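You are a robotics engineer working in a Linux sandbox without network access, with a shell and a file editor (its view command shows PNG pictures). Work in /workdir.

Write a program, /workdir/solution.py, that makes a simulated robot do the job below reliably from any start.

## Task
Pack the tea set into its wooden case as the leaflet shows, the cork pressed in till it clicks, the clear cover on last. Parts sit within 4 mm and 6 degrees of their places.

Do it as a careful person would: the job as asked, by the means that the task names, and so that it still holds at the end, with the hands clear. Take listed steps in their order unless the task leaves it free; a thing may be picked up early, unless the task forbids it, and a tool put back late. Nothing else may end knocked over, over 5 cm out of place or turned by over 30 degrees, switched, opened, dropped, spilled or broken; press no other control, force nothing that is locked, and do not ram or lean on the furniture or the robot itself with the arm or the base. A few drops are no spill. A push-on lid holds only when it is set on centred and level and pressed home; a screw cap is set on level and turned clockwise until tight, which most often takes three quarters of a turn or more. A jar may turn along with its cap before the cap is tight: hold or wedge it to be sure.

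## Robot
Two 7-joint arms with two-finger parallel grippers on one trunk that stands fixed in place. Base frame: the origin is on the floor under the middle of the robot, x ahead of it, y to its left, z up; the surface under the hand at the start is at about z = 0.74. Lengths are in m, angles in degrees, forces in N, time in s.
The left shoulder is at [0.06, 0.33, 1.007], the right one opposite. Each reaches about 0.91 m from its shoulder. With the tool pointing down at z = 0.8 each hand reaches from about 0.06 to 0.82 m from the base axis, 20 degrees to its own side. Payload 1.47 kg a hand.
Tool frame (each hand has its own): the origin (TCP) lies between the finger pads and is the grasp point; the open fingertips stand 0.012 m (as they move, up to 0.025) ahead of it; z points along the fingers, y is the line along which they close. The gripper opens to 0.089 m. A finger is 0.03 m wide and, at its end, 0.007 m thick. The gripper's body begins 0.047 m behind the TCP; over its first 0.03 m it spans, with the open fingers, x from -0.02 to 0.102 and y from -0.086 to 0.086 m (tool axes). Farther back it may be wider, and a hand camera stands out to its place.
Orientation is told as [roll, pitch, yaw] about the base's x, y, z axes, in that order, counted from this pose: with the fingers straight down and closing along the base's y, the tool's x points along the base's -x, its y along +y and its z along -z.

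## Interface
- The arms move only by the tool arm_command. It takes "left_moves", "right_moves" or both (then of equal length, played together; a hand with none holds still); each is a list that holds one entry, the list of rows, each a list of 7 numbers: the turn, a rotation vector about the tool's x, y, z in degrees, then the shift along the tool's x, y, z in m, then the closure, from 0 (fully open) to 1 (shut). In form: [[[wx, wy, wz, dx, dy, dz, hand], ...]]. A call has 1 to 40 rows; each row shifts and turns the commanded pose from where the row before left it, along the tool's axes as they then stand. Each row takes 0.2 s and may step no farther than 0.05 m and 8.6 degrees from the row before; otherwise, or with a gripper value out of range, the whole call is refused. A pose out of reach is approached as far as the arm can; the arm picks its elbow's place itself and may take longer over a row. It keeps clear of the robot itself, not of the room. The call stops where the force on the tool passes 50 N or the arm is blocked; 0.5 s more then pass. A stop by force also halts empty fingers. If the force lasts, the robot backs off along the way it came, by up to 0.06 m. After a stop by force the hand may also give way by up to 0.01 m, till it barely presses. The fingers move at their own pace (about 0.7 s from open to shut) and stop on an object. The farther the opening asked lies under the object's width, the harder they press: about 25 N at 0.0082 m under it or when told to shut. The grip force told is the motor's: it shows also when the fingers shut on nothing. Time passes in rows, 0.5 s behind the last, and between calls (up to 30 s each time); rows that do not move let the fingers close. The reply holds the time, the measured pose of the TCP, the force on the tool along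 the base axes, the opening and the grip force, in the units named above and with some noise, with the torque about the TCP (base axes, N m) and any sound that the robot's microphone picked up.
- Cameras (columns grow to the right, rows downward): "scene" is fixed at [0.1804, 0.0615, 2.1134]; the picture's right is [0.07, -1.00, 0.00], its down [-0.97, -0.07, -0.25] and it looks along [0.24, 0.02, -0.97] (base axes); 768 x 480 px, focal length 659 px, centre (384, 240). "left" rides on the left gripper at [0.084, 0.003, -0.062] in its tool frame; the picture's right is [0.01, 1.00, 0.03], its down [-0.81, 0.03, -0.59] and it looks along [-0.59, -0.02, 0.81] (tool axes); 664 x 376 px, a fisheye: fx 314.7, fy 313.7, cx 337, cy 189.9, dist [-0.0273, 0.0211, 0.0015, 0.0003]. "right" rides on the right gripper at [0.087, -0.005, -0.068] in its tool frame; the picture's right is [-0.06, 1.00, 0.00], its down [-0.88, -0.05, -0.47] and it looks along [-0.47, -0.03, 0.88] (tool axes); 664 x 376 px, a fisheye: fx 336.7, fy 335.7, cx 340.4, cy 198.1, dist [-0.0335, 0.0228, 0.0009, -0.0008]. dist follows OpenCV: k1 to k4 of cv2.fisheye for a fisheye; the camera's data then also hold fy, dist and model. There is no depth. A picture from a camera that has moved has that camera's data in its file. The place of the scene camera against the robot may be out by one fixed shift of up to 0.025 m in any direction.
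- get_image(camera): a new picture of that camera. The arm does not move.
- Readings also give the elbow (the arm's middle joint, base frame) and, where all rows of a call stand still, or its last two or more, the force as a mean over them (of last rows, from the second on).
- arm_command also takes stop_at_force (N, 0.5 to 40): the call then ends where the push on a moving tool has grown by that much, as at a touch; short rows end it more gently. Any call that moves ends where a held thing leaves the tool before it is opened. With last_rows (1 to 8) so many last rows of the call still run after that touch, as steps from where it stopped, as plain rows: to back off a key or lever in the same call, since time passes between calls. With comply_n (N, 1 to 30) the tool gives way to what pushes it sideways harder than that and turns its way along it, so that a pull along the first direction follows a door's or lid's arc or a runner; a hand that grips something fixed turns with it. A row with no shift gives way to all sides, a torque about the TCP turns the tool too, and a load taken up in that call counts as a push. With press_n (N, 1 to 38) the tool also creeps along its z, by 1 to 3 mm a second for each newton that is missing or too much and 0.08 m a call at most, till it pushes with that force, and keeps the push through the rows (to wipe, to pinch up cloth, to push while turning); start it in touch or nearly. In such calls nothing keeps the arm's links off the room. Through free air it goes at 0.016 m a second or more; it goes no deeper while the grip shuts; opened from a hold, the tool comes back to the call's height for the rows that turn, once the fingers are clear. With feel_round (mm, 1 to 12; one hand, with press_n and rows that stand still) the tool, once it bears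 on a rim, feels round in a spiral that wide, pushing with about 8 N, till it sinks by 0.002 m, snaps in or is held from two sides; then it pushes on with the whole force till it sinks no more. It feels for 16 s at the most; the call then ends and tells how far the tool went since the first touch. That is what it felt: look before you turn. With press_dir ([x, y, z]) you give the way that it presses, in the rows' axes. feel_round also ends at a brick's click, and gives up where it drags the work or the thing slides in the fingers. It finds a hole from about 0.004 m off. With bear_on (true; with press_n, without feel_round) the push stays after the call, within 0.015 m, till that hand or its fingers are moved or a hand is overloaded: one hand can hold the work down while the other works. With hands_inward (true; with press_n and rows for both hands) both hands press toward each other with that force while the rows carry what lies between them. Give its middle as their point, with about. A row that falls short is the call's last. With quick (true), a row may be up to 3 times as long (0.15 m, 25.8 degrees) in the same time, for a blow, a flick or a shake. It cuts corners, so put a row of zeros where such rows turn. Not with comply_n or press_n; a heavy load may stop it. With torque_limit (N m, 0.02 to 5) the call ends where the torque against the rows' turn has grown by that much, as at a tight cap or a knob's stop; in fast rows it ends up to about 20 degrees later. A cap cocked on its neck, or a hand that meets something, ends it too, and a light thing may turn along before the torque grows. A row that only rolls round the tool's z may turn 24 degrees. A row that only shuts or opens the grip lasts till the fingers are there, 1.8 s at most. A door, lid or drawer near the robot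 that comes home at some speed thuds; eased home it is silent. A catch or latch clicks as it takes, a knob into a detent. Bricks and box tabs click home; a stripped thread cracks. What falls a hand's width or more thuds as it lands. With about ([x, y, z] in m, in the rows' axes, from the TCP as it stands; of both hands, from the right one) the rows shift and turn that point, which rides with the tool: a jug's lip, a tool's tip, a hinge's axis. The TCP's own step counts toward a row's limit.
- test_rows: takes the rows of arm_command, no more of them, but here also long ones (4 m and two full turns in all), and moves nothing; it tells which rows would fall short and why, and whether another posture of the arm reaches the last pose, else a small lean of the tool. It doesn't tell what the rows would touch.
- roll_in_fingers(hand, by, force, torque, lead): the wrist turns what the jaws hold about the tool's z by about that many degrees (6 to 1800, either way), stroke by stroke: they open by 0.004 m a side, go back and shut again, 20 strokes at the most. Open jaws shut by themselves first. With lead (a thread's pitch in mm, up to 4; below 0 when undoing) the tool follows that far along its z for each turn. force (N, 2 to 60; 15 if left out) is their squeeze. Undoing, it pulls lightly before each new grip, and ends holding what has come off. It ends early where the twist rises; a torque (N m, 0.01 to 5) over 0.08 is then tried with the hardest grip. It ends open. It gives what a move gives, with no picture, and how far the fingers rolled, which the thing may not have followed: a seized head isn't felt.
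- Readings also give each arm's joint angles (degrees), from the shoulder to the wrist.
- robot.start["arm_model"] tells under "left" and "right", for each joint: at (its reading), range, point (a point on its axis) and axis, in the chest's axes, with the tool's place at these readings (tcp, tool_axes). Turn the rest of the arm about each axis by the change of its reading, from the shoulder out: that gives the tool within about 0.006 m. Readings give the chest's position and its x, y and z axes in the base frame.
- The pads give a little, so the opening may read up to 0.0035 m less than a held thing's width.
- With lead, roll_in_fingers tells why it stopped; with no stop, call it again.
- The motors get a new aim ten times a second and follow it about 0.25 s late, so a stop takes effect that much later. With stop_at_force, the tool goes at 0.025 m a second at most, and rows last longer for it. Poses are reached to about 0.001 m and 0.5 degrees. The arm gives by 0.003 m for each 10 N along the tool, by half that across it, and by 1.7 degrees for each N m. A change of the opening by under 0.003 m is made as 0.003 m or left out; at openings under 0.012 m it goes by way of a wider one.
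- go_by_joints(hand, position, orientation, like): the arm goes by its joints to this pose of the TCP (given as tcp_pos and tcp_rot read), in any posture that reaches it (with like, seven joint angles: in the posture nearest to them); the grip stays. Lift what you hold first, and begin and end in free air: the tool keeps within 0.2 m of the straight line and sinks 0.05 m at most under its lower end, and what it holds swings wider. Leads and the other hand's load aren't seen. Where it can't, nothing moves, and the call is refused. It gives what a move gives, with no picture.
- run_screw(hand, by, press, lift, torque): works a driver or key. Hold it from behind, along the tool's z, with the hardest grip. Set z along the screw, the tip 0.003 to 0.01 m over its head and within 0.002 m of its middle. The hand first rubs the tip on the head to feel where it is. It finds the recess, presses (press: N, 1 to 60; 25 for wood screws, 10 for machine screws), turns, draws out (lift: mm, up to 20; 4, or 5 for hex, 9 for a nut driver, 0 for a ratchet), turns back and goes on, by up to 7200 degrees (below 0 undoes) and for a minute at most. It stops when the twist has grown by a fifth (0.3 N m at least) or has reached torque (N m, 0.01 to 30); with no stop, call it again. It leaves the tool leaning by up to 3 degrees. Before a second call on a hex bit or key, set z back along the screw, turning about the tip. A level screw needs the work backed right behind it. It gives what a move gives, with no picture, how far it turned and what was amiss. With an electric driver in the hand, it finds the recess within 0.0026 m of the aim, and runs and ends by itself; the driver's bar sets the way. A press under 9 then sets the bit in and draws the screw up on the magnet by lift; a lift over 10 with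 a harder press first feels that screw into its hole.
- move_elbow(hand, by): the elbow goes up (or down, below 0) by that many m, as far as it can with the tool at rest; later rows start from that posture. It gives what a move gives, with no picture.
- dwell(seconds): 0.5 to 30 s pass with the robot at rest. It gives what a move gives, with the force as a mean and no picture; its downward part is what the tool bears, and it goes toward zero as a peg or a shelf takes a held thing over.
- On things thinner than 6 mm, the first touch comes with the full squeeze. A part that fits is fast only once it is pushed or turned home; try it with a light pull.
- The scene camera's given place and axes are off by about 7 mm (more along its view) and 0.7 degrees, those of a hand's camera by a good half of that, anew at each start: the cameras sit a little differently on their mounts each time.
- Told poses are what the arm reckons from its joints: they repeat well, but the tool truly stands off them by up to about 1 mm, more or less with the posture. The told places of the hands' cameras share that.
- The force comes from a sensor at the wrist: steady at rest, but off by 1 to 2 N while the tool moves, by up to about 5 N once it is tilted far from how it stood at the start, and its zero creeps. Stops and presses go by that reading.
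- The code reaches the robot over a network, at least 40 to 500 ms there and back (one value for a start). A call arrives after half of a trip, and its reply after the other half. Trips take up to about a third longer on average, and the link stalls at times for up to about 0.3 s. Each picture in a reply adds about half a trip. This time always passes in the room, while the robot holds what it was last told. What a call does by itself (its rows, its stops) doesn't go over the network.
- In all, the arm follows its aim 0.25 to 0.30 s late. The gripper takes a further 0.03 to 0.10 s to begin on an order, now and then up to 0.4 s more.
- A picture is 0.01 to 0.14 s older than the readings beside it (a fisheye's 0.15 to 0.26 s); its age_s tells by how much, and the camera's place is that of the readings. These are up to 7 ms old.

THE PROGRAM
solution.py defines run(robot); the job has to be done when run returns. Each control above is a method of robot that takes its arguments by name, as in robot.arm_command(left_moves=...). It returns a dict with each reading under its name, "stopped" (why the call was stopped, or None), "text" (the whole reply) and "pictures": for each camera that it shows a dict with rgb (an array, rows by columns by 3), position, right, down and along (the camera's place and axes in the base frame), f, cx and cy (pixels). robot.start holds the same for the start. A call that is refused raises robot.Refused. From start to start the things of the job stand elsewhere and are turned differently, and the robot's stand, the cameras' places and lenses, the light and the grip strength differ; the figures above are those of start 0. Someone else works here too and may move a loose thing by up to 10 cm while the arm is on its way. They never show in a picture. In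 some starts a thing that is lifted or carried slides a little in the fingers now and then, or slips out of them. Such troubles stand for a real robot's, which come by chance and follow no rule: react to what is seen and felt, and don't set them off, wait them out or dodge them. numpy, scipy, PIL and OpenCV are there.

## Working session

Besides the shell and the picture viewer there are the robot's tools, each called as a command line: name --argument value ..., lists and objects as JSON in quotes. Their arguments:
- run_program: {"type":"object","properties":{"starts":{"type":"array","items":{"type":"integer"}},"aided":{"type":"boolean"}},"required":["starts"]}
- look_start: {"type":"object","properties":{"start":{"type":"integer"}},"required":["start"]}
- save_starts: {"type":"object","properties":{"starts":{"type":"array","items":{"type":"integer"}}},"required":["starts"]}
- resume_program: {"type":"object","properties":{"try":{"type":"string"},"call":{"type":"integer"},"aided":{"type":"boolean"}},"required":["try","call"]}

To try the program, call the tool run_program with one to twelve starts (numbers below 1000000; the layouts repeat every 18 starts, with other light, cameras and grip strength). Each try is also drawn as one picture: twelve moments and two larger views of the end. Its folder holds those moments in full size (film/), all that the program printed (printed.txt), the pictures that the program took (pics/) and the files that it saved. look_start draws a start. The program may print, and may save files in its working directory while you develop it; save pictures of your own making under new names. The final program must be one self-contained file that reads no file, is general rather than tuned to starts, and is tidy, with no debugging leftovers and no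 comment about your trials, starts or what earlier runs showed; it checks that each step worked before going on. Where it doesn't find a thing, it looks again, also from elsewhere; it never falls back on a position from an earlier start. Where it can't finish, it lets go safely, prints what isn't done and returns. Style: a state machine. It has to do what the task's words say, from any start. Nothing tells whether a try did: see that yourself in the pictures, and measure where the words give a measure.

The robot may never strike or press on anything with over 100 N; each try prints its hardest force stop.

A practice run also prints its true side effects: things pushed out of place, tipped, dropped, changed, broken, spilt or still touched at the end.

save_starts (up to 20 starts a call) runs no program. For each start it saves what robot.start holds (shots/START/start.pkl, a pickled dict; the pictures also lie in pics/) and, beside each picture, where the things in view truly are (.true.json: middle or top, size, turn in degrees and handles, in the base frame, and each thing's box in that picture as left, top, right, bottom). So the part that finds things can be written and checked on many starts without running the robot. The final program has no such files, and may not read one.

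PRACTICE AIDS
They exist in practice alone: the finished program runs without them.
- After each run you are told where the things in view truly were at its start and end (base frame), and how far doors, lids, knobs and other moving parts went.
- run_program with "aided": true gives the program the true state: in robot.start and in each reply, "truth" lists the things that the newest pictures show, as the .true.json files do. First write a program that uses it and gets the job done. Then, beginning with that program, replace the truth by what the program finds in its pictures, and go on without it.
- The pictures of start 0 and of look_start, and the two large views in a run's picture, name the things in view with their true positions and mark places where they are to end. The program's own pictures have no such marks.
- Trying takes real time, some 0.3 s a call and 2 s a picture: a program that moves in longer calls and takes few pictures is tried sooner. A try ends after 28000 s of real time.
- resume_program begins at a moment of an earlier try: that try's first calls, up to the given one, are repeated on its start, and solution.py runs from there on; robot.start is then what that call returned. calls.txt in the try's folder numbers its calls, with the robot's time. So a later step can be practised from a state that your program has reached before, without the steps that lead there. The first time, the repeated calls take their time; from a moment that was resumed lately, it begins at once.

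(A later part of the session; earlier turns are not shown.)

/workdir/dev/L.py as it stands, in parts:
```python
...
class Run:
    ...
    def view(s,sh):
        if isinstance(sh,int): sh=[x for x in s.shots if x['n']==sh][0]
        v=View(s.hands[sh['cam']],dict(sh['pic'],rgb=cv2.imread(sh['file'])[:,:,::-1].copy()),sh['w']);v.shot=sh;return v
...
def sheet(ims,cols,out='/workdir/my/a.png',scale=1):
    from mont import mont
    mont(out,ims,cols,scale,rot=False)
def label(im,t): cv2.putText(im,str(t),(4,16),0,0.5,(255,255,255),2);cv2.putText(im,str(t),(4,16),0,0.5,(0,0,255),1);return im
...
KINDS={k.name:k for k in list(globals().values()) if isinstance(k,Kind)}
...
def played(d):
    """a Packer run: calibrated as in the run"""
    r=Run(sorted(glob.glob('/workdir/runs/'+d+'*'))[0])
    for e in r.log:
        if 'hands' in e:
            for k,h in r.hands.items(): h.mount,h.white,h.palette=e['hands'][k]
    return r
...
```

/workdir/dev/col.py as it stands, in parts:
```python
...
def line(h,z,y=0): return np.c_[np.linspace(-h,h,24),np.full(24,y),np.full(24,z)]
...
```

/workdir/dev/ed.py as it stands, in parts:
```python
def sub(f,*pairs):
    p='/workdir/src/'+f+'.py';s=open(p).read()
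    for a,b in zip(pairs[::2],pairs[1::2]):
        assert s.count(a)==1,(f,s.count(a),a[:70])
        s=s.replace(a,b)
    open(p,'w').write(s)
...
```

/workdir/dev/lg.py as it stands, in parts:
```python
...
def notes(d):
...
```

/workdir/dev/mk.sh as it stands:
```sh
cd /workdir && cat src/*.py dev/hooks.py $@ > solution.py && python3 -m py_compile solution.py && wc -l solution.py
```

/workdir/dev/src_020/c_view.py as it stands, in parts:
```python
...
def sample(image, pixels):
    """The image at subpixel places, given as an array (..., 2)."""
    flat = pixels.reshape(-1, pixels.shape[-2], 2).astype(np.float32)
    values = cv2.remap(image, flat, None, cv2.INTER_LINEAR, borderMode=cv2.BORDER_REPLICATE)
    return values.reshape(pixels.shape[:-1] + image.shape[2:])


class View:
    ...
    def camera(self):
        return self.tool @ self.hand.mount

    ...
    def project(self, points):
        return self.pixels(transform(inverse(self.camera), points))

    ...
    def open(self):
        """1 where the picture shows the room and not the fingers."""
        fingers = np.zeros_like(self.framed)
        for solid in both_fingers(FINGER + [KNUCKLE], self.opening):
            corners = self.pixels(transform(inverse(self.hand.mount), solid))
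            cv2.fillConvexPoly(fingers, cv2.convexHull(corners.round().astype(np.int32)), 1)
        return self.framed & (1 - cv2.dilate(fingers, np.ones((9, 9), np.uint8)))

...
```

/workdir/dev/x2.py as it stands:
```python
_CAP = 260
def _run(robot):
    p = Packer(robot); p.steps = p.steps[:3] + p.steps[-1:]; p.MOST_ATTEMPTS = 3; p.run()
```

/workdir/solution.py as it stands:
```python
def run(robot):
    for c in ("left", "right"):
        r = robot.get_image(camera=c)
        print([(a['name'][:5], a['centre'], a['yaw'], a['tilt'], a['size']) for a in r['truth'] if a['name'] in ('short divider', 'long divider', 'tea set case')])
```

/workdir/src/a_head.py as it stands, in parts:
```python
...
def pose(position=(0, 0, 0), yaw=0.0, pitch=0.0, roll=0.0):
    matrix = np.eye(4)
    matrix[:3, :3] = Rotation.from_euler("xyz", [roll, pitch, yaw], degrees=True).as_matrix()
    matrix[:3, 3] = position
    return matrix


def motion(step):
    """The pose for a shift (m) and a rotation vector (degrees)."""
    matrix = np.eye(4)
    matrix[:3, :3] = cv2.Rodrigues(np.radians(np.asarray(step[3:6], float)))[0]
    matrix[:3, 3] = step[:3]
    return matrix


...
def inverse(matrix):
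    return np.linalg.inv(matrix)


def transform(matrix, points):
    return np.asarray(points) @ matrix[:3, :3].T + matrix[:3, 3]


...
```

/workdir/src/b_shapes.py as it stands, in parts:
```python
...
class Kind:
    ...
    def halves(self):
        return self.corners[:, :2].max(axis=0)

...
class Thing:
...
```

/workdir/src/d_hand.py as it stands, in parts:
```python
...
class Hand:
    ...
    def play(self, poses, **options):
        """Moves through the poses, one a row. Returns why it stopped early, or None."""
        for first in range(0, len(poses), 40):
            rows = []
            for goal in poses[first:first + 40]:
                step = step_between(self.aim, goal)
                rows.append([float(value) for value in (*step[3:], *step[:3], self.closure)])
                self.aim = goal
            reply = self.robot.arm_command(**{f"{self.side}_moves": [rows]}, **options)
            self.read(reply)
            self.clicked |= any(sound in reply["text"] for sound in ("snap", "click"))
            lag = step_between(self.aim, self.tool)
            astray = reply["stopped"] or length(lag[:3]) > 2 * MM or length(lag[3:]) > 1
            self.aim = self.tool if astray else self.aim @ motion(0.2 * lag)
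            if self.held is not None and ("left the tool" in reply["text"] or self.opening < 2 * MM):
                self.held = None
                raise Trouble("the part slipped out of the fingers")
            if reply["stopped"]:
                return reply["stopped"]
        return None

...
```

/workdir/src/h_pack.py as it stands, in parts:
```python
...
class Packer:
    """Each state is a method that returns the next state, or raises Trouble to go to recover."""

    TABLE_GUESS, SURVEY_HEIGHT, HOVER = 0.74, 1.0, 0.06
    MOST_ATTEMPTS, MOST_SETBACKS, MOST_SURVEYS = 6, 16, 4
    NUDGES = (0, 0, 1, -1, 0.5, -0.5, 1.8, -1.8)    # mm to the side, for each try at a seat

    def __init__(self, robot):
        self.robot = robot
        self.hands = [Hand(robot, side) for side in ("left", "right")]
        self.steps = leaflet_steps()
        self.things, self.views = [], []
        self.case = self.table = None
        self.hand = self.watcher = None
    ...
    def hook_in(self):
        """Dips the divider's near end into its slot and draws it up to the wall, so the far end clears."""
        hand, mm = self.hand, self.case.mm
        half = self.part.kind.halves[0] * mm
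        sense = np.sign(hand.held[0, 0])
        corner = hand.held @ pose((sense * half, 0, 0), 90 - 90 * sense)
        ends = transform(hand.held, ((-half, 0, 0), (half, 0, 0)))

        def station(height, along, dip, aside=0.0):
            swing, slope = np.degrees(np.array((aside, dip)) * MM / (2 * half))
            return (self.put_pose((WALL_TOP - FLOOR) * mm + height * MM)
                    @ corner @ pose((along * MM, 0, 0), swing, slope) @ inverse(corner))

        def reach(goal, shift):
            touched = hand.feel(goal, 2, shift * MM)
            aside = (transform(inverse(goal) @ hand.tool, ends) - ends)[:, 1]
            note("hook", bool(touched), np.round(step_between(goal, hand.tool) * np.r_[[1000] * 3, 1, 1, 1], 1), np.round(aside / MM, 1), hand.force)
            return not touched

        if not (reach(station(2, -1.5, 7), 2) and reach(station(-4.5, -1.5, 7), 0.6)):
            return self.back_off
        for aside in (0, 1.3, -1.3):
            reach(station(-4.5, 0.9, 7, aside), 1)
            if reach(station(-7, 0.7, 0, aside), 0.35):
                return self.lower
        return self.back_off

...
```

View /workdir/runs/024_start38/pics/113_left.png

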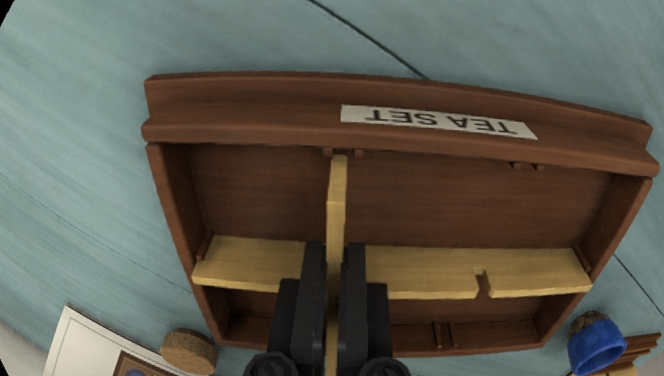

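View /workdir/runs/024_start38/pics/114_right.png

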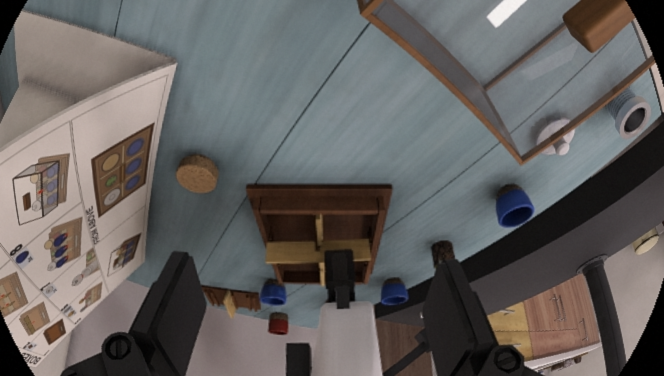

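```bash
cd /workdir; python3 -c "
import cv2,numpy as np
a=cv2.imread('runs/024_start38/pics/113_left.png')[120:200,280:400];b=cv2.imread('runs/024_start38/pics/114_right.png')[215:295,260:380]
a=cv2.resize(a,None,fx=6,fy=6,interpolation=cv2.INTER_CUBIC);b=cv2.resize(b,None,fx=6,fy=6,interpolation=cv2.INTER_CUBIC)
im=np.hstack([a,b]).astype(float);im=(255*(im/255)**0.6).astype('uint8')
cv2.imwrite('my/a.png',im)"; cd dev; python3 lg.py 023_start38 'hook|held|target|BLOCK|grip|plan|lower' 60 135 | cut -c1-190
```

```text
== 023_start38
60 target case [-0.6 0 0.6 0 0 0 ] 0.99 151  ERR 0.5 0.2 0.8 0.3 0.0 0.0
61 held [0 0 0.1 0 0.2 0 ] 0.99 77  ERR 0.2 0.7 0.5 0.3 0.2 0.0
61 held [0 0 0 0 0 -0.] 0.99 77  ERR 0.3 0.6 0.5 0.3 0.2 0.0
61 state hook_in long divider  
62 hook False [-0.3 0.4 -0.1 -0.1 0 -0.1] [0.4 0.7] [-0.2 0 0.1]  
63 hook False [0.2 0 -0.6 0 0.1 0 ] [0 -0.1] [0 -0.2 0 ]  
64 hook False [0.3 0.1 0.2 -0.1 0 -0.1] [0.1 0.4] [-0.3 0.9 0 ]  
65 hook False [1.1 -0.2 -0.4 0 0 0 ] [-0.2 -0.3] [-0.2 -0.1 -0.1]  
65 state lower long divider  
66 lower False [1.2 0.3 -2.8 0 0 0 ] [-0.5 -0.4 0 ]  
67 lower True [1.7 0.1 -0.7 0.1 0 0 ] [-0.2 -0.1 0.2]  
70 target case [1.3 -0.3 0.7 0 0 0 ] 1.0 155  ERR 0.3 -0.3 0.8 0.3 0.0 0.0
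71 plan short divider 2.4  
79 grip 5.2 [-0.2 -0.4 0.2]  
83 target case [0.6 0.4 0.1 0 0 0 ] 0.98 238  ERR 0.9 0.1 0.8 0.3 0.0 0.0
84 held [0.4 0 -0.2 0 0.1 0 ] 0.97 62  ERR 0.2 0.2 0.3 0.4 0.6 0.0
84 held [0 0.1 0 0 0 0 ] 0.97 62  ERR 0.2 0.2 0.3 0.4 0.6 0.0
86 target case [0.1 0 0.1 0 0 0 ] 0.98 241  ERR 1.0 0.1 0.8 0.4 0.0 0.0
87 held [0.4 0 0.4 0 -0.1 0 ] 0.95 59  ERR 0.7 -0.0 -0.2 0.4 0.1 0.0
87 held [0 0 0 0 0 0.] 0.95 59  ERR 0.7 -0.0 -0.2 0.4 0.1 0.0
87 state hook_in short divider  
88 hook False [-0.8 0 -0.7 0.2 -0.1 0 ] [-0.1 -0.2] [0.1 0 0.3]  
89 hook False [-1. 0.2 0.4 0.2 -0.1 -0.1] [0 0.1] [0.1 0.7 -0.1]  
90 hook False [-1. -0.4 -0.3 0.2 -0.2 0 ] [-0.5 -0.6] [0.8 0.9 0.6]  
91 hook True [1.6 -0.5 -3.4 0 -2.3 0 ] [-0.5 -0.5] [0.1 0.4 0.3]  
92 hook False [-0.5 0.5 0.2 0.1 0.5 -0.1] [0.4 0.6] [0 0 0.3]  
93 hook True [2.3 0.5 -3.2 0 -2.3 -0.1] [0.4 0.7] [0 0 0.2]  
94 hook False [-0.4 0.3 -0.2 0.1 0.2 -0.1] [0.1 0.3] [0 0.2 -0.1]  
95 hook True [1. -0.3 -3.5 -0.2 -2. -0.2] [-0.3 0.1] [-0.1 0.6 1.3]  
95 BLOCKED 17.3 short divider 
97 target case [0.4 -2.9 0.2 0 0 -0.6] 0.98 252  ERR 0.2 0.6 0.8 -0.3 0.0 0.0
98 held [-0.1 0 0 0 0 0 ] 0.95 61  ERR -0.3 0.1 -0.5 -0.1 1.9 2.0
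98 held [0 0 0 0 0 -0.] 0.95 61  ERR -0.3 0.1 -0.5 -0.1 1.8 2.0
100 target case [-0.1 0 0.3 0 0 0 ] 0.98 240  ERR 0.1 0.6 0.8 -0.3 0.0 0.0
101 held [0.3 0 -0.1 0 -0.1 0 ] 0.97 60  ERR -0.2 -0.6 -0.6 -0.4 0.6 0.0
101 held [0 0 0 0 0 -0.] 0.97 60  ERR -0.2 -0.6 -0.6 -0.4 0.6 0.0
101 state hook_in short divider  
102 hook False [0.5 -0.3 0.1 0 0.4 0.1] [-0.3 -0.5] [-0.3 0.2 0.2]  
103 hook True [0 -0.3 -1. 0 0.4 0.1] [-0.2 -0.4] [-0.2 0 0.5]  
103 BLOCKED 19.4 short divider 
105 target case [-0.2 -0.3 0 0 0 0 ] 0.98 250  ERR -0.1 0.3 0.8 -0.3 0.0 0.0
106 held [-0.5 0 0 0 0.2 0 ] 0.98 63  ERR -0.1 0.7 -0.1 -0.4 3.0 3.0
106 held [0 0 0 0 0 -0.] 0.98 63  ERR -0.1 0.7 -0.1 -0.4 3.0 3.0
108 target case [-0.4 0.5 0 0 0 0.1] 0.98 242  ERR -0.5 0.8 0.8 -0.2 0.0 0.0
109 held [0.6 0 -0.3 0 -0.1 0 ] 0.95 59  ERR 0.2 -0.6 -0.5 -0.3 0.4 0.0
109 held [0 0 0 0 0 0.] 0.95 59  ERR 0.2 -0.6 -0.5 -0.3 0.4 0.0
109 state hook_in short divider  
110 hook False [-0.4 0.3 -0.2 0.2 -0.2 0.1] [0.2 0.1] [0.1 -0.1 0.3]  
111 hook False [-0.4 0.2 -0.2 0.2 -0.2 0.2] [0.1 -0.2] [0.2 0 0.3]  
112 hook False [-0.6 0.5 0.6 0.2 -0.3 0.2] [0.4 0.1] [0.8 0.3 0.7]  
113 hook True [0.8 0.5 -3.4 0 -2.4 0.1] [0.5 0.4] [-0.1 0.1 0.4]  
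114 hook False [0.4 -0.2 0.4 0.1 0.6 -0.2] [-0.4 0.1] [0.2 -0.7 0.1]  
115 hook True [1.8 -0.5 -3. 0 -2.3 -0.2] [-0.6 -0.1] [0 -0.4 0.9]  
116 hook False [0.3 0.9 -0.7 0.1 0.5 0.2] [1. 0.5] [0.3 -0.6 0.3]  
117 hook True [2.3 0.4 -3.3 -0.1 -2.2 0.3] [0.7 0 ] [-0.4 -0.1 0.5]  
117 BLOCKED 17.2 short divider 
119 target case [-0.4 -2.9 0 0 0 -0.6] 0.98 250  ERR 1.0 0.2 0.8 0.2 0.0 0.0
120 held [-0.6 0 0.4 0 -0.2 0 ] 1.0 64  ERR 0.1 0.4 0.1 -0.2 2.0 2.0
120 held [0 0 0 0 0 -0.] 1.0 64  ERR 0.1 0.4 0.1 -0.2 2.0 2.0
122 target case [0.3 -0.2 0.1 0 0 0 ] 0.97 237  ERR 1.3 0.1 0.8 0.2 0.0 0.0
123 held [0.2 0 -0.3 0 0.1 0 ] 0.92 56  ERR 0.4 0.2 -0.1 0.3 0.2 0.0
123 held [0 0 0 0 0 0.] 0.92 56  ERR 0.5 0.2 -0.1 0.3 0.2 0.0
123 state hook_in short divider  
124 hook False [-0.4 0.3 -0.3 0.1 0.5 0 ] [0.2 0.3] [-0.1 0 0.3]  
125 hook True [-0.8 0 -6.7 0.1 0.5 0 ] [0 0.] [-0.3 -0.2 0.4]  
125 BLOCKED 25.1 short divider 
127 target case [-0.2 0.5 0.3 0 0 0 ] 0.98 248  ERR 1.1 0.5 0.8 0.2 0.0 0.0
128 held [-0.2 0 0.1 0 0 0 ] 0.95 61  ERR -0.0 -0.2 0.4 0.3 2.9 3.0
128 held [0 0 0 0 0 -0.] 0.95 61  ERR -0.1 -0.2 0.3 0.3 2.9 3.0
130 target case [0 -0.2 -0.1 0 0 0 ] 0.98 241  ERR 1.1 0.4 0.8 0.3 0.0 0.0
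131 held [0.3 0 -0.1 0 -0.1 0 ] 0.97 59  ERR 0.4 0.1 0.0 0.4 0.4 0.0
131 held [0 0 0 0 0 -0.] 0.97 59  ERR 0.4 0.1 0.0 0.4 0.4 0.0
131 state hook_in short divider  
132 hook False [-0.1 -0.5 -0.3 0.2 -0.4 -0.2] [-0.7 -0.3] [-0.1 -0.3 0.4]  
133 hook False [-1. -0.1 -0.1 0.3 -0.4 -0.3] [-0.5 0.1] [0.1 -0.3 0.5]  
134 hook False [-1.1 0.3 0 0.2 0 -0.3] [0 0.6] [1. 0.1 0.5]  
135 hook True [1.2 0.1 -3.5 0 -2.1 0 ] [0.1 0.1] [0.1 -0.2 0.6]  
```

View /workdir/my/a.png

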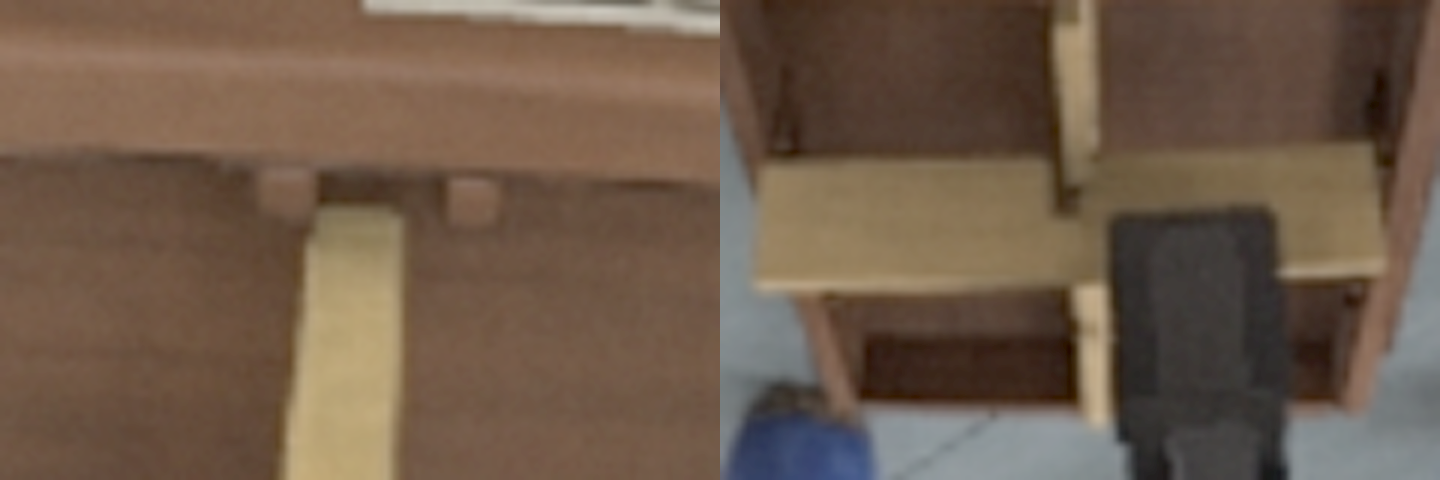

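```bash
cd /workdir; cat src/c_view.py; cat dev/L.py dev/lg.py dev/t25.py
```

```text
# ---------------------------------------------------------------- pictures

# Mean and spread of log(red / green) and log(green / blue), with the grey fingers as white.
PALETTE = {
    "table": ((-0.15, -0.08), (0.045, 0.05)),
    "grey": ((-0.01, 0.01), (0.045, 0.05)),
    "blue": ((-0.38, -0.52), (0.16, 0.16)),
    "green": ((-0.17, 0.85), (0.09, 0.24)),
    "tan": ((0.14, 0.34), (0.055, 0.14)),
    "brown": ((0.37, 0.35), (0.095, 0.18)),
    "red": ((0.9, 0.05), (0.2, 0.15)),
}
WIDEST_RAY = np.radians(57)


def sample(image, pixels):
    """The image at subpixel places, given as an array (..., 2)."""
    flat = pixels.reshape(-1, pixels.shape[-2], 2).astype(np.float32)
    values = cv2.remap(image, flat, None, cv2.INTER_LINEAR, borderMode=cv2.BORDER_REPLICATE)
    return values.reshape(pixels.shape[:-1] + image.shape[2:])


class View:
    """A picture of a hand camera, with the tool's pose and the opening at that moment."""

    def __init__(self, hand, picture, opening):
        self.hand, self.opening = hand, opening
        self.rgb = np.asarray(picture["rgb"])
        self.tool = camera_pose(picture) @ inverse(hand.told_mount)
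        self.focal = np.array([picture["f"], picture["fy"]])
        self.centre = np.array([picture["cx"], picture["cy"]]) - 0.5
        self.distortion = np.r_[np.asarray(picture["dist"])[::-1], 1.0]

    @property
    def camera(self):
        return self.tool @ self.hand.mount

    def pixels(self, points):
        """Where points in the camera's frame show in the picture."""
        aside = np.hypot(points[..., 0], points[..., 1]) + 1e-12
        angle = np.arctan2(aside, points[..., 2])
        bent = angle * np.polyval(self.distortion, angle ** 2)
        return points[..., :2] * (bent / aside)[..., None] * self.focal + self.centre

    def project(self, points):
        return self.pixels(transform(inverse(self.camera), points))

    def rays(self, pixels):
        """The directions in the base frame that the pixels look along."""
        flat = (pixels - self.centre) / self.focal
        angle = bent = length(flat)
        for _ in range(6):
            angle = bent / np.polyval(self.distortion, angle ** 2)
        return np.c_[unit(flat) * np.sin(angle)[:, None], np.cos(angle)] @ self.camera[:3, :3].T

    @cached_property
    def framed(self):
        """1 where the lens gives a usable picture."""
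        rows, columns = np.indices(self.rgb.shape[:2])
        mask = length((np.dstack([columns, rows]) - self.centre) / self.focal) < WIDEST_RAY
        return np.pad(mask[3:-3, 3:-3], 3).astype(np.uint8)

    @cached_property
    def open(self):
        """1 where the picture shows the room and not the fingers."""
        fingers = np.zeros_like(self.framed)
        for solid in both_fingers(FINGER + [KNUCKLE], self.opening):
            corners = self.pixels(transform(inverse(self.hand.mount), solid))
            cv2.fillConvexPoly(fingers, cv2.convexHull(corners.round().astype(np.int32)), 1)
        return self.framed & (1 - cv2.dilate(fingers, np.ones((9, 9), np.uint8)))

    def chroma(self):
        logs = np.log(cv2.GaussianBlur(self.rgb.astype(np.float32), (0, 0), 1.0) * self.hand.white + 6)
        return logs[..., :2] - logs[..., 1:]

    @cached_property
    def colours(self):
        """For each colour, how likely each pixel is to have it (0 to 255)."""
        chroma = self.chroma()
        odds = {}
        for name, (mean, spread) in self.hand.palette.items():
            distance = (((chroma - np.float32(mean)) / np.float32(spread)) ** 2).sum(axis=2)
            odds[name] = (1 + distance / 8) ** -5
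        total = sum(odds.values()) + 0.004
        odds["wood"] = odds["tan"] + odds["brown"]
        odds["bark"] = odds["wood"] + odds["grey"]
        return {name: (255 * value / total).astype(np.uint8) for name, value in odds.items()}

    def colour_at(self, name, pixels):
        return sample(self.colours[name], pixels) / np.float32(255)


def camera_pose(picture):
    matrix = pose(picture["position"])
    axes = np.c_[picture["right"], picture["down"], picture["along"]]
    matrix[:3, :3] = Rotation.from_matrix(axes).as_matrix()
    return matrix


# ---------------------------------------------------------------- fitting outlines

def silhouette(solids, eye, spacing):
    """Points on the common silhouette of convex solids as seen from eye, with outward normals."""
    cones, pieces = [], []
    for solid in solids:
        rays = unit(solid - eye)
        middle = unit(rays.mean(axis=0))
        flat = rays @ np.linalg.svd(middle[None])[2][1:].T / np.maximum(rays @ middle, 0.02)[:, None]
        first = cv2.convexHull(np.float32(1000 * flat), returnPoints=False)[:, 0]
        second = np.roll(first, -1)
        normals = unit(np.cross(rays[first], rays[second]))
        normals *= -np.sign(normals @ middle)[:, None]
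        along = np.r_[0, np.cumsum(length(rays[first] - rays[second]))]
        marks = np.arange(spacing / 2, along[-1], spacing)
        edge = np.searchsorted(along, marks) - 1
        share = ((marks - along[edge]) / np.diff(along)[edge])[:, None]
        cones.append(normals)
        pieces.append((solid[first[edge]] * (1 - share) + solid[second[edge]] * share, normals[edge]))
    kept = []
    for own, (points, normals) in zip(cones, pieces):
        outside = np.ones(len(points), bool)
        for cone, beyond in product(cones, (0.002, 0.009)):
            if cone is not own:
                outside &= ((unit(points - eye) + beyond * normals) @ cone.T).max(axis=1) > 0
        kept.append(np.c_[points, normals][outside])
    return np.hsplit(np.concatenate(kept), 2)


def hidden(eye, points, solids, margin=1.2 * MM):
    """Which of the points lie behind or within the solids (given by their faces)."""
    blocked = np.zeros(len(points), bool)
    for planes in solids:
        slope = (points - eye) @ planes[:, :3].T + 1e-12
        crossing = (margin - planes[:, :3] @ eye - planes[:, 3]) / slope
        enter = np.where(slope < 0, crossing, 0).max(axis=1)
        blocked |= enter < np.minimum(np.where(slope > 0, crossing, 1).min(axis=1), 1)
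    return blocked


@dataclass(eq=False)
class Sighting:
    """An outline expected in a view; place(x) takes the outline's points to the camera's frame."""
    view: View
    outline: Outline
    place: callable
    blockers: list = ()

    def expected(self, x):
        """The outline's visible points, with their pixels and outward directions in the picture."""
        view, matrix = self.view, self.place(x)
        eye = inverse(matrix)[:3, 3]
        points, normals = silhouette(self.outline.solids, eye, 0.011)
        seen = transform(matrix, points)
        pixels = view.pixels(seen)
        keep = self.outline.where(*points.T) if self.outline.where else np.ones(len(points), bool)
        if len(points):
            keep &= sample(view.framed if self.outline.colour == "dark" else view.open, pixels) > 0
        if len(points) and np.ptp(self.outline.solids[0][:, 2]) == 0:
            keep &= (eye[2] > points[:, 2]) == (points[:, 2] > 0)
        if not self.outline.colour:
            keep &= (unit(points * (1, 1, 0)) * unit(eye - points)).sum(axis=1) > 0.05
        keep &= ~hidden(view.camera[:3, 3], transform(view.camera, seen), self.blockers)
        normals = unit(normals @ matrix[:3, :3].T)
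        along = unit(view.pixels(seen + 1e-4 * np.cross(normals, unit(seen))) - pixels)
        return points[keep], pixels[keep], np.c_[-along[:, 1], along[:, 0]][keep]

    def edges(self, x, reach):
        """For each visible point, the best edge within reach (pixels) across the outline."""
        points, pixels, outward = self.expected(x)
        if not len(points):
            return points, pixels, outward, np.zeros(0)
        offsets = np.arange(-reach - 3, reach + 3.1, 0.5)
        line = pixels[:, None] + outward[:, None] * offsets[:, None]
        along = (outward[:, ::-1] * (1, -1))[:, None]
        image = self.view.rgb.astype(np.float32)
        profile = np.mean([sample(image, line + aside * along) for aside in (-1.3, 0, 1.3)], axis=0)
        slope = 2 * gaussian_filter1d(profile, 1.6, axis=1, order=1, mode="nearest")
        brighter = slope.mean(axis=2)
        strength = np.hypot(brighter, 1.5 * length(slope - brighter[..., None]))
        if self.outline.colour in ("", "dark"):
            fitting = 1.0 * (brighter > 0)
        else:
            colour = self.view.colour_at(self.outline.colour, line)
            fitting = np.roll(colour, 4, axis=1) * (1 - 0.6 * np.roll(colour, -5, axis=1))
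        peak = (strength >= np.roll(strength, 1, axis=1)) & (strength >= np.roll(strength, -1, axis=1))
        merit = peak * (np.abs(offsets) <= reach) * fitting * strength ** 2 / (strength ** 2 + 16)
        best = np.clip((merit * np.exp(-0.5 * (offsets / reach) ** 2)).argmax(axis=1), 1, len(offsets) - 2)
        index = np.arange(len(points))
        before, at, after = (strength[index, best + k] for k in (-1, 0, 1))
        offset = offsets[best] + 0.25 * np.clip((before - after) / (before - 2 * at + after - 1e-9), -1, 1)
        return points, pixels + outward * offset[:, None], outward, np.clip(4 * merit[index, best] - 0.2, 0, 1)


@dataclass
class Fit:
    x: np.ndarray
    support: float      # the share of the visible outline that lies on an edge
    count: int          # the number of outline points on an edge


def fit(sightings, spread, reaches=(8, 4, 2), start=None):
    """Robust least squares for the parameters x, which are near zero within spread."""
    spread = np.asarray(spread, float)
    x = np.zeros(len(spread)) if start is None else np.array(start, float)
    for reach in reaches:
        edges = [sighting.edges(x, reach) for sighting in sightings]
        trust = np.concatenate([edge[3] for edge in edges])

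        def misses(at):
            return np.concatenate([((s.view.pixels(transform(s.place(at), points)) - found) * outward).sum(axis=1)
                                   for s, (points, found, outward, _) in zip(sightings, edges)])

        miss = misses(x)
        slopes = np.stack([(misses(x + 0.01 * step) - miss) / 0.01 for step in np.diag(spread)], axis=1)
        change = np.zeros(len(x))
        for softness in np.geomspace(reach, max(reach / 5, 0.5), 8):
            weights = trust / (1 + ((miss + slopes @ change) / softness) ** 2)
            change = -np.linalg.solve(slopes.T * weights @ slopes + np.eye(len(x)),
                                      slopes.T @ (weights * miss) + x / spread)
        x = x + change * spread
    on_edge = (np.abs(misses(x)) < 1.2) & (trust > 0.2)
    return Fit(x, on_edge.sum() / max(len(on_edge), 1), int(on_edge.sum()))


"""offline loader: from L import *  gives the solution's names and Run(dir)"""
import glob,pickle,json,os,sys,time
for _f in sorted(glob.glob('/workdir/src/*.py')): exec(compile(open(_f).read(),_f,'exec'))
np.set_printoptions(suppress=True,precision=3,linewidth=220)
NAMES={'long divider':LONG,'short divider':SHORT,'small blue cup':CUP,'white brewing mug':MUG,'steel infuser':INFUSER,'white mug lid':LID,'small red caddy':CADDY,'tea frog':FROG,'clear cover':COVER,'cork stopper':CORK,'tea set case':CASE}
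def true_scale(start):
    t=json.load(open(f'/workdir/shots/{start%18}/pics/000_scene.true.json'))['things']
    nom={'long divider':[195,5,28],'short divider':[128],'tea set case':[230,163,31],'divider rest':[110,125,14],'clear cover':[220.4,153.4,113]}
    a=[(x['size'][i]*1000,n) for x in t if x['name'] in nom for i,n in enumerate(nom[x['name']])]
    return (max((u-0.5)/n for u,n in a)+min((u+0.5)/n for u,n in a))/2
class Run:
    def __init__(s,d):
        s.dir=d=d if d.startswith('/') else '/workdir/runs/'+d; s.n=int(d.split('start')[-1].split('_')[0]); s.mm=true_scale(s.n)*MM
        s.start,s.log=pickle.load(open(d+'/log.pkl','rb')); s.start['pictures']=s.start['pics']
        for c,p in s.start['pics'].items(): p['rgb']=cv2.imread(f'{d}/pics/000_{c}.png')[:,:,::-1].copy()
        s.hands={h:Hand(s,h) for h in ('left','right')}
        fs=sorted([f for f in glob.glob(d+'/pics/*.png') if '/000_' not in f],key=lambda f:int(os.path.basename(f).split('_')[0]))
        s.shots=[];last=s.start;tag='';k=0;s.truth=list(s.start.get('truth') or [])
        for e in s.log:
            if e['call']=='note': tag=e['text']
            elif e['call']=='get_image':
                c=e['kw']['camera'];s.shots.append(dict(tag=tag,cam=c,file=fs[k] if k<len(fs) else None,pic=e['pics'][c],w=last.get(c+'_grip_width'),truth=e.get('truth'),stack=e['stack'],n=e['n'],last=last));k+=1
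                for a in e.get('truth') or []:
                    if tag=='survey' and not any(a['name']==b['name'] and length(np.array(a['centre'])-b['centre'])<0.005 for b in s.truth): s.truth.append(a)
            elif 't' in e: last=e
    def view(s,sh):
        if isinstance(sh,int): sh=[x for x in s.shots if x['n']==sh][0]
        v=View(s.hands[sh['cam']],dict(sh['pic'],rgb=cv2.imread(sh['file'])[:,:,::-1].copy()),sh['w']);v.shot=sh;return v
    def views(s,tag): return [s.view(x) for x in s.shots if x['tag'].startswith(tag)]
    def things(s,truth=None):
        return [Thing(NAMES[a['name']],pose((*a['centre'][:2],a['foot_top_z'][0]),a['yaw']),s.mm) for a in truth or s.truth if a['name'] in NAMES]
COL=sorted(glob.glob('/workdir/runs/00[78]_start*'),key=lambda d:int(d.split('start')[-1]))
def show(view,things=(),z=2,g=0.7,crop=None,blockers=True):
    im=cv2.resize((255*(view.rgb[:,:,::-1]/255.)**g).astype(np.uint8),None,fx=z,fy=z,interpolation=cv2.INTER_CUBIC)
    for t in things:
        for o in t.kind.outlines:
            _,px,n=Sighting(view,o,lambda x:inverse(view.camera)@scaled(t.pose,t.mm),[s for u in things if u is not t and blockers and u.kind is not COVER for s in u.solids()]).expected(0)
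            for u in (px+.5)*z-.5: cv2.circle(im,(int(u[0]*16),int(u[1]*16)),12,(0,255,255),-1,cv2.LINE_AA,4)
    if crop is not None:
        c=(view.project(things[0].points([[0,0,things[0].kind.height/2]]))[0]+.5)*z
        im=cv2.getRectSubPix(im,crop,(float(c[0]),float(c[1])))
    return im[::-1,::-1].copy()
def sheet(ims,cols,out='/workdir/my/a.png',scale=1):
    from mont import mont
    mont(out,ims,cols,scale,rot=False)
def label(im,t): cv2.putText(im,str(t),(4,16),0,0.5,(255,255,255),2);cv2.putText(im,str(t),(4,16),0,0.5,(0,0,255),1);return im
def calibrated(d):
    """Run with mounts and white from a cached truth-started calibration"""
    r=Run(d);f=r.dir+'/cal.pkl'
    if not os.path.exists(f):
        V=r.views('survey')+r.views('case')
        B={h:blended([v for v in V if v.hand is h]) for h in r.hands.values()}
        for h in B: calibrate_on_fingers(h,B[h])
        case=[t for t in r.things() if t.kind is CASE][0]
        calibrate_on_case(case,V,B)
        pickle.dump(({k:(h.mount,h.white) for k,h in r.hands.items()},case.pose,case.mm),open(f,'wb'))
    m,p,mm=pickle.load(open(f,'rb'))
    for k,h in r.hands.items(): h.mount,h.white=m[k]
    r.case=Thing(CASE,p,mm)
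    V=r.views('survey');learn_colour('table',r.case.points(lathe((150,0),(175,0),(200,0))),V);learn_colour('brown',r.case.points(lathe((20,FLOOR),(40,FLOOR))),V)
    return r
KINDS={k.name:k for k in list(globals().values()) if isinstance(k,Kind)}
KINDS['gripper']=gripper(np.eye(4),0.03).kind
def played(d):
    """a Packer run: calibrated as in the run"""
    r=Run(sorted(glob.glob('/workdir/runs/'+d+'*'))[0])
    for e in r.log:
        if 'hands' in e:
            for k,h in r.hands.items(): h.mount,h.white,h.palette=e['hands'][k]
    return r
def world(r,n):
    """things as believed at the first note after call n, and the part"""
    k=0
    for e in r.log:
        k=e.get('n',k)
        if k>=n and 'world' in e:
            T=[Thing(KINDS[a],p,mm) for a,p,mm in e['world']];return T,(T[e['part']] if e['part'] is not None else None)
"""python3 dev/lg.py RUNGLOB [regex] : notes of a run, with errors against the truth (mm in case axes, tilt believed/true)"""
import re
from L import *
def truth_err(kind,P,mm,truth,axes):
    c=transform(P,(0,0,kind.height/2*mm));A=[a for a in truth or [] if NAMES.get(a['name']) is kind]
    if not A: return None
    a=min(A,key=lambda a:length(c-a['centre']))
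    return np.r_[(c-a['centre'])@axes[:3,:3]*1000,wrapped(yaw_of(P)-a['yaw'],kind.period if kind.period>15 else 180) if kind.grip_turn>15 or kind.period>15 else 0,tilt_of(P),a['tilt']]
def notes(d):
    s,log=pickle.load(open(d+'/log.pkl','rb'));n=0;t=0;truth=None
    for e in log:
        n=e.get('n',n);t=e.get('t',t);truth=e.get('truth',truth);err=None;name=''
        x=e['text'] if e['call']=='note' else ('STOP '+str(e.get('stopped'))[14:90]+' '+e['stack'][0] if e.get('stopped') and 'as much as' not in e['stopped'] else None)
        if not x: continue
        w=x.split()[0]
        if e.get('part') is not None: name=e['world'][e['part']][0]
        if w in ('locate','held','check'): k,P,mm=e['world'][e['part']];err=truth_err(KINDS[k],P,mm,truth,e['world'][0][1])
        if w=='target': k,P,mm=[a for a in e['world'] if a[0]==x.split()[1]][0];err=truth_err(KINDS[k],P,mm,truth,e['world'][0][1])
        yield n,t,re.sub(r'\s+',' ',x).replace('[ ','[').replace('-0. ','0 ').replace('0. ','0 '),err,name,e
if __name__=='__main__':
  for d in sorted(glob.glob('/workdir/runs/'+sys.argv[1]+'*')):
    print('==',d.split('/')[-1])
    for n,t,x,err,name,e in notes(d):
        if len(sys.argv)>3 and not int(sys.argv[3])<=n<=int(sys.argv[4]): continue
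        if (re.search(sys.argv[2],x) if len(sys.argv)>2 and sys.argv[2] else not re.match('state|locate|lower False|hook False',x)): print(n,x,name if x[0].isupper() else '','' if err is None else 'ERR '+' '.join('%.1f'%v for v in err))
"""case fits by colour class"""
from lg import *
from multiprocessing import Pool
cv2.setNumThreads(1)
def job(d):
    o=[];r=None;prev=None
    for n,t,x,err,name,e in notes(d):
        if x.startswith('target case') and 'world' in prev and (name=='cover'):
            r=r or played(d.split('/')[-1]);v=r.view(n)
            T=[Thing(KINDS[a],p,mm) for a,p,mm in e['world']];T[0].pose=prev['world'][0][1];row=[r.n,n,name=='cover']
            for c in ('wood','bark'):
                CASE.outlines[0].colour=c
                P,f=measure(T[0],[v],T,(3,3,0.2,0.03,0.03,0.7));E=truth_err(CASE,P,T[0].mm,v.shot['truth'],P)
                row+=[np.nan if E is None else length(E[:2]),f.support,f.count]
            o.append(row)
        if e['call']=='note': prev=e
    return o
if __name__=='__main__':
    R=np.array(sum(Pool(2).map(job,[d[:-8] for d in sorted(glob.glob('/workdir/runs/01[68]*/log.pkl')+glob.glob('/workdir/runs/022*/log.pkl'))],1),[]))
    print(R[R[:,0]==34].round(2))
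    for m in (1,):
        A=R[R[:,2]==m];print('cover',m,len(A))
        for k in (3,6): print('  err',np.nanpercentile(A[:,k],[50,90,99,100]),'sup',np.percentile(A[:,k+1],[0,5,50]),'n',np.percentile(A[:,k+2],[0,5,50]))
```

```bash
cd /workdir/dev; cat > t26.py <<'E'
"""rectified near slot at each hook_in"""
from lg import *
from multiprocessing import Pool
cv2.setNumThreads(1)
def job(d):
    o=[];r=None;N=list(notes(d))
    for i,(n,t,x,err,name,e) in enumerate(N):
        if x.startswith('state hook_in'):
            r=r or played(d.split('/')[-1]);v=r.view(n-1)
            T=[Thing(KINDS[a],p,mm) for a,p,mm in e['world']];c=T[0];part=T[e['part']]
            pat=''
            for m in N[i+1:]:
                if m[2].startswith('hook'): pat+='T' if 'True' in m[2] else '.'
                else: break
            loc=transform(inverse(c.pose),part.position)/c.mm
            seat=c.pose@(pose((np.sign(loc[0])*33.5*c.mm,0,0),90) if part.kind is SHORT else pose())
            if (seat[:3,0]@v.tool[:3,0])<0: seat=seat@pose(yaw=180)
            half=part.kind.halves[0]+.5
            A=np.arange(half+9,half-7,-0.125);B=np.arange(-12,12.01,0.125)
            P=np.dstack([np.repeat(A[:,None],len(B),1),np.repeat(B[None],len(A),0),np.full((len(A),len(B)),29.)])
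            im=sample(v.rgb,v.project(transform(seat,P*c.mm)))
            eye=transform(inverse(seat),v.camera[:3,3])/c.mm-(half,0,29)
            o.append((d.split('/')[-1],n,name,pat,im,eye,np.sign(loc[0])*np.sign(seat[:3,1]@c.pose[:3,0]),v.hand.side))
    return o
if __name__=='__main__':
    R=sum(Pool(2).map(job,[d[:-8] for d in sorted(glob.glob('/workdir/runs/01[89]*/log.pkl')+glob.glob('/workdir/runs/02*/log.pkl'))],1),[])
    pickle.dump(R,open('../my/ribs.pkl','wb'));print(len(R))
    ims=[]
    for d,n,name,pat,im,eye,s,h in R[::3][:42]:
        im=im[:,:,::-1].astype(float);im=(np.clip(im/np.percentile(im,99),0,1)**0.8*255).astype('uint8').copy()
        for b in (-3.65,3.65): cv2.line(im,(int(96+8*b),0),(int(96+8*b),50),(0,255,0),1)
        ims.append(label(im,d[1:].replace('_start',':')+name[0]+pat[:5]))
    sheet(ims,7)
E
python3 t26.py
```

```text
94
```

View /workdir/my/a.png

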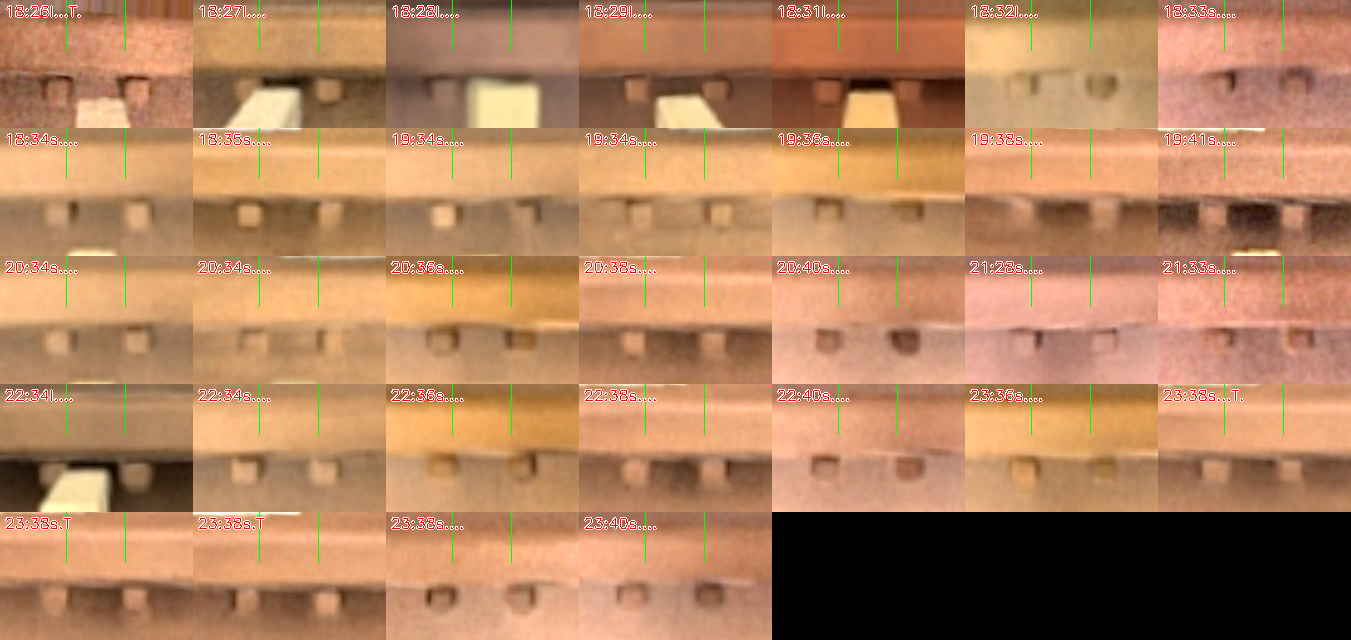

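```bash
cd /workdir/dev; python3 hk.py 016,018,019,02 '^.T|^T' | cut -c1-150; cat > t27.py <<'E'
from lg import *
S=[]
for d in sorted(glob.glob('/workdir/runs/01[89]*/log.pkl')+glob.glob('/workdir/runs/02*/log.pkl')):
    cur=None
    for n,t,x,err,name,e in notes(d[:-8]):
        if x.startswith('state hook_in'): cur=[]
        elif cur is not None and x.startswith('hook False'):
            cur.append([float(v) for v in re.findall(r'-?\d+\.?\d*',x)])
            if len(cur)==3: S.append(cur);cur=None
        else: cur=None
S=np.array(S);print(S.shape);print(S.mean(0));print(S.std(0))
for k in range(2):
    print([round(np.polyfit(S[:,k,i],S[:,k+1,i],1)[0],2) for i in range(8)])
E
python3 t27.py
```

```text
16:3 sh .T B21 shift (0.0, 0.0, 0.0) 
19:34 sh .T B19 shift (0.2, 0.0, 0.0) 
19:34 sh .T B20 shift (0.0, 0.2, 0.0) 
20:34 sh .T B20 shift (0.0, -0.1, 0.0) 
20:34 sh .T B19 shift (-0.1, 0.0, 0.0) 
20:38 lo .T B19 shift (0.1, -0.4, 0.0) 
23:38 sh .T B19 shift (-0.2, -0.3, 0.0) 
23:38 sh .T B25 shift (-0.2, 0.5, 0.0) 
23:38 sh .T B20 shift (0.6, 0.1, 0.1) 
23:38 sh .T B20 shift (-0.3, -0.5, 0.0) 
23:38 sh .T B25 shift (-0.1, -0.7, 0.0) 
[(('lo', '....', 'o'), 26), (('lo', '...T..', 'o'), 2), (('lo', '...T.T..', 'o'), 3), (('lo', '...T.T.T', 'B'), 1), (('lo', '...TTT..', 'o'), 1), (('l
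lo shift when clean [0.    0.525 0.95  1.25  2.   ]
sh shift when clean [0.  0.2 0.4 0.6 1.4]
(83, 3, 11)
[[-0.049  0.027 -0.054  0.019  0.061  0.008  0.03  -0.013 -0.014 -0.008  0.089]
 [-0.23  -0.006  0.153  0.017  0.042 -0.004  0.022 -0.058  0.014 -0.029  0.141]
 [-0.5    0.048  0.082  0.027 -0.012  0.001  0.064  0.002  0.018  0.011  0.107]]
[[0.368 0.35  0.445 0.159 0.182 0.147 0.407 0.447 0.22  0.19  0.295]
 [0.388 0.302 0.433 0.155 0.178 0.148 0.385 0.395 0.268 0.221 0.34 ]
 [0.361 0.355 0.454 0.153 0.146 0.148 0.4   0.42  0.476 0.497 0.344]]
[np.float64(0.41), np.float64(0.56), np.float64(0.23), np.float64(0.74), np.float64(0.66), np.float64(0.81), np.float64(0.58), np.float64(0.62)]
[np.float64(0.37), np.float64(0.67), np.float64(0.22), np.float64(0.56), np.float64(0.47), np.float64(0.88), np.float64(0.62), np.float64(0.71)]
```

```bash
cd /workdir/dev; python3 - <<'E'
import pickle
s,log=pickle.load(open('../runs/023_start38/log.pkl','rb'))
for e in log:
    if e.get('n') in (102,103,124,125): print(e['n'],e['t'],e['kw'],e['stopped'],e['left_tcp_pos'])
E
python3 lg.py 023_start38 'hook [TF]|BLOCK|grip|plan' 135 230 | cut -c1-100
```

```text
102 195.6 {'left_moves': 4, 'stop_at_force': 2} None [0.4826, 0.1945, 0.8089]
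103 198.5 {'left_moves': 11, 'stop_at_force': 2} stopped in row 11 (left hand): the force on the tool changed by as much as was asked; the commanded pose now lies on the row's line, as far along as the tool got [0.4829, 0.1948, 0.8035]
124 220.9 {'left_moves': 5, 'stop_at_force': 2} None [0.4801, 0.1932, 0.8091]
125 221.9 {'left_moves': 11, 'stop_at_force': 2} stopped in row 2 (left hand): the force on the tool changed by as much as was asked; the commanded pose now lies on the row's line, as far along as the tool got [0.4803, 0.193, 0.809]
== 023_start38
135 hook True [1.2 0.1 -3.5 0 -2.1 0 ] [0.1 0.1] [0.1 -0.2 0.6]  
136 hook False [1. 0.3 0.4 0.1 0.5 -0.2] [0.2 0.5] [-0.1 0 0.4]  
137 hook True [2. -0.2 -3.2 -0.1 -1.9 -0.2] [-0.3 0.1] [-0.4 -0.4 0.4]  
138 hook False [1. -0.1 1.1 0.1 -0.1 0.2] [-0.1 -0.5] [-0.5 -0.1 0 ]  
139 hook True [1.5 0.2 -2.9 -0.1 -1.8 0 ] [0.2 0.3] [-0.3 -0.3 0.3]  
139 BLOCKED 16.8 short divider 
146 hook False [0.4 -0.2 -0.3 0.3 0 0 ] [-0.4 -0.4] [0 0 0.3]  
147 hook True [0.2 0 -1.8 0.2 0.1 0 ] [-0.2 -0.1] [-0.3 -0.2 0.6]  
147 BLOCKED 20.2 short divider 
154 hook False [0.2 -0.3 -0.6 -0.2 0 0.1] [-0.2 -0.3] [-0.1 0.2 0.4]  
155 hook True [-0.7 0.1 -1.3 -0.2 0 0.1] [0.3 0.2] [0.8 0.1 0.5]  
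155 BLOCKED 19.7 short divider 
162 hook False [-0.1 -0.2 -0.5 0.1 -0.1 0 ] [-0.2 -0.3] [0 -0.1 0.4]  
163 hook True [-0.8 -0.1 -6.2 0.1 0 0 ] [-0.1 -0.2] [0.1 -0.1 0.5]  
163 BLOCKED 24.7 short divider 
174 plan short divider 2.4  
181 grip 5.2 [0.4 -0.4 0 ]  
190 hook False [-0.4 0.1 0.5 0 0 0 ] [0.1 0.1] [0 -0.8 0.3]  
191 hook False [-0.7 0.1 0.8 0 0 0 ] [0.1 0.1] [0 -0.4 0.2]  
192 hook False [-0.9 -0.2 -0.1 0 -0.1 0 ] [-0.2 -0.2] [-0.1 -0.4 0.1]  
193 hook False [-1.1 -0.1 0.6 -0.1 0.2 0 ] [-0.1 0 ] [-0.1 -0.6 -0.1]  
199 plan short divider 2.4  
207 grip 5.2 [0.1 -0.2 0.2]  
216 hook False [0.4 0.2 0.5 0.3 -0.1 -0.2] [0.2 -0.1] [-0.1 -0.3 0.1]  
217 hook False [-0.1 0.1 0.2 -0.2 -0.2 -0.2] [0.5 0.1] [0 -0.4 -0.2]  
218 hook False [0.2 -0.2 -0.1 -0.2 -0.2 -0.2] [0.2 -0.2] [-0.4 -0.9 0.1]  
219 hook False [-0.3 0 0.7 0.2 -0.3 -0.1] [0 -0.2] [-0.2 -0.1 0.1]  
225 plan caddy 1.4  
```

```bash
cd /workdir/dev; cat > e1.py <<'E'
from ed import *
sub('h_pack',"""        if not (reach(station(2, -1.5, 7), 2) and reach(station(-4.5, -1.5, 7), 0.6)):
            return self.back_off
        for aside in (0, 1.3, -1.3):
            reach(station(-4.5, 0.9, 7, aside), 1)
            if reach(station(-7, 0.7, 0, aside), 0.35):
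""","""        if not (reach(station(2, -0.9, 7), 2) and reach(station(-4.5, -0.8, 7), 0.6)):
            return self.back_off
        for along, aside in ((1.5, 0), (2, 1.1), (2.5, -1.1)):
            reach(station(-4.5, along, 7, aside), 1)
            if reach(station(-7, along, 0, aside), 0.35):
""","NUDGES = (0, 0, 1, -1, 0.5, -0.5, 1.8, -1.8)    #","NUDGES = (0, 0, 0.7, -0.7, 1.3, -1.3, 2, -2)    #")
sub('a_head',"self.aim @ motion(0.2 * lag)","self.aim @ motion((0.5 if options else 0.2) * lag)")
E
cat ed.py; python3 e1.py; sh mk.sh dev/x2.py
```

```text
def sub(f,*pairs):
    p='/workdir/src/'+f+'.py';s=open(p).read()
    for a,b in zip(pairs[::2],pairs[1::2]):
        assert s.count(a)==1,(f,s.count(a),a[:70])
        s=s.replace(a,b)
    open(p,'w').write(s)
def method(f,name,new):
    """replaces a def (top level or method) by new text ('' deletes)"""
    import ast
    p='/workdir/src/'+f+'.py';s=open(p).read();L=s.split('\n')
    n=[x for x in ast.walk(ast.parse(s)) if isinstance(x,(ast.FunctionDef,ast.ClassDef)) and x.name==name]
    if len(n)>1: n=[x for x in n if x.col_offset==len(new.lstrip('\n'))-len(new.lstrip())]
    assert len(n)==1,(name,len(n));n=n[0]
    a=min([n.lineno]+[d.lineno for d in n.decorator_list])-1
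    if new: L[a:n.end_lineno]=new.strip('\n').split('\n')
    else: del L[a:n.end_lineno+(1 if n.col_offset else 2)]
    open(p,'w').write('\n'.join(L))
1929 solution.pyTraceback (most recent call last):
  File "/workdir/dev/e1.py", line 13, in <module>
    sub('a_head',"self.aim @ motion(0.2 * lag)","self.aim @ motion((0.5 if options else 0.2) * lag)")
    ~~~^^^^^^^^^^^^^^^^^^^^^^^^^^^^^^^^^^^^^^^^^^^^^^^^^^^^^^^^^^^^^^^^^^^^^^^^^^^^^^^^^^^^^^^^^^^^^^
  File "/workdir/dev/ed.py", line 4, in sub
    assert s.count(a)==1,(f,s.count(a),a[:70])
           ^^^^^^^^^^^^^
AssertionError: ('a_head', 0, 'self.aim @ motion(0.2 * lag)')
```

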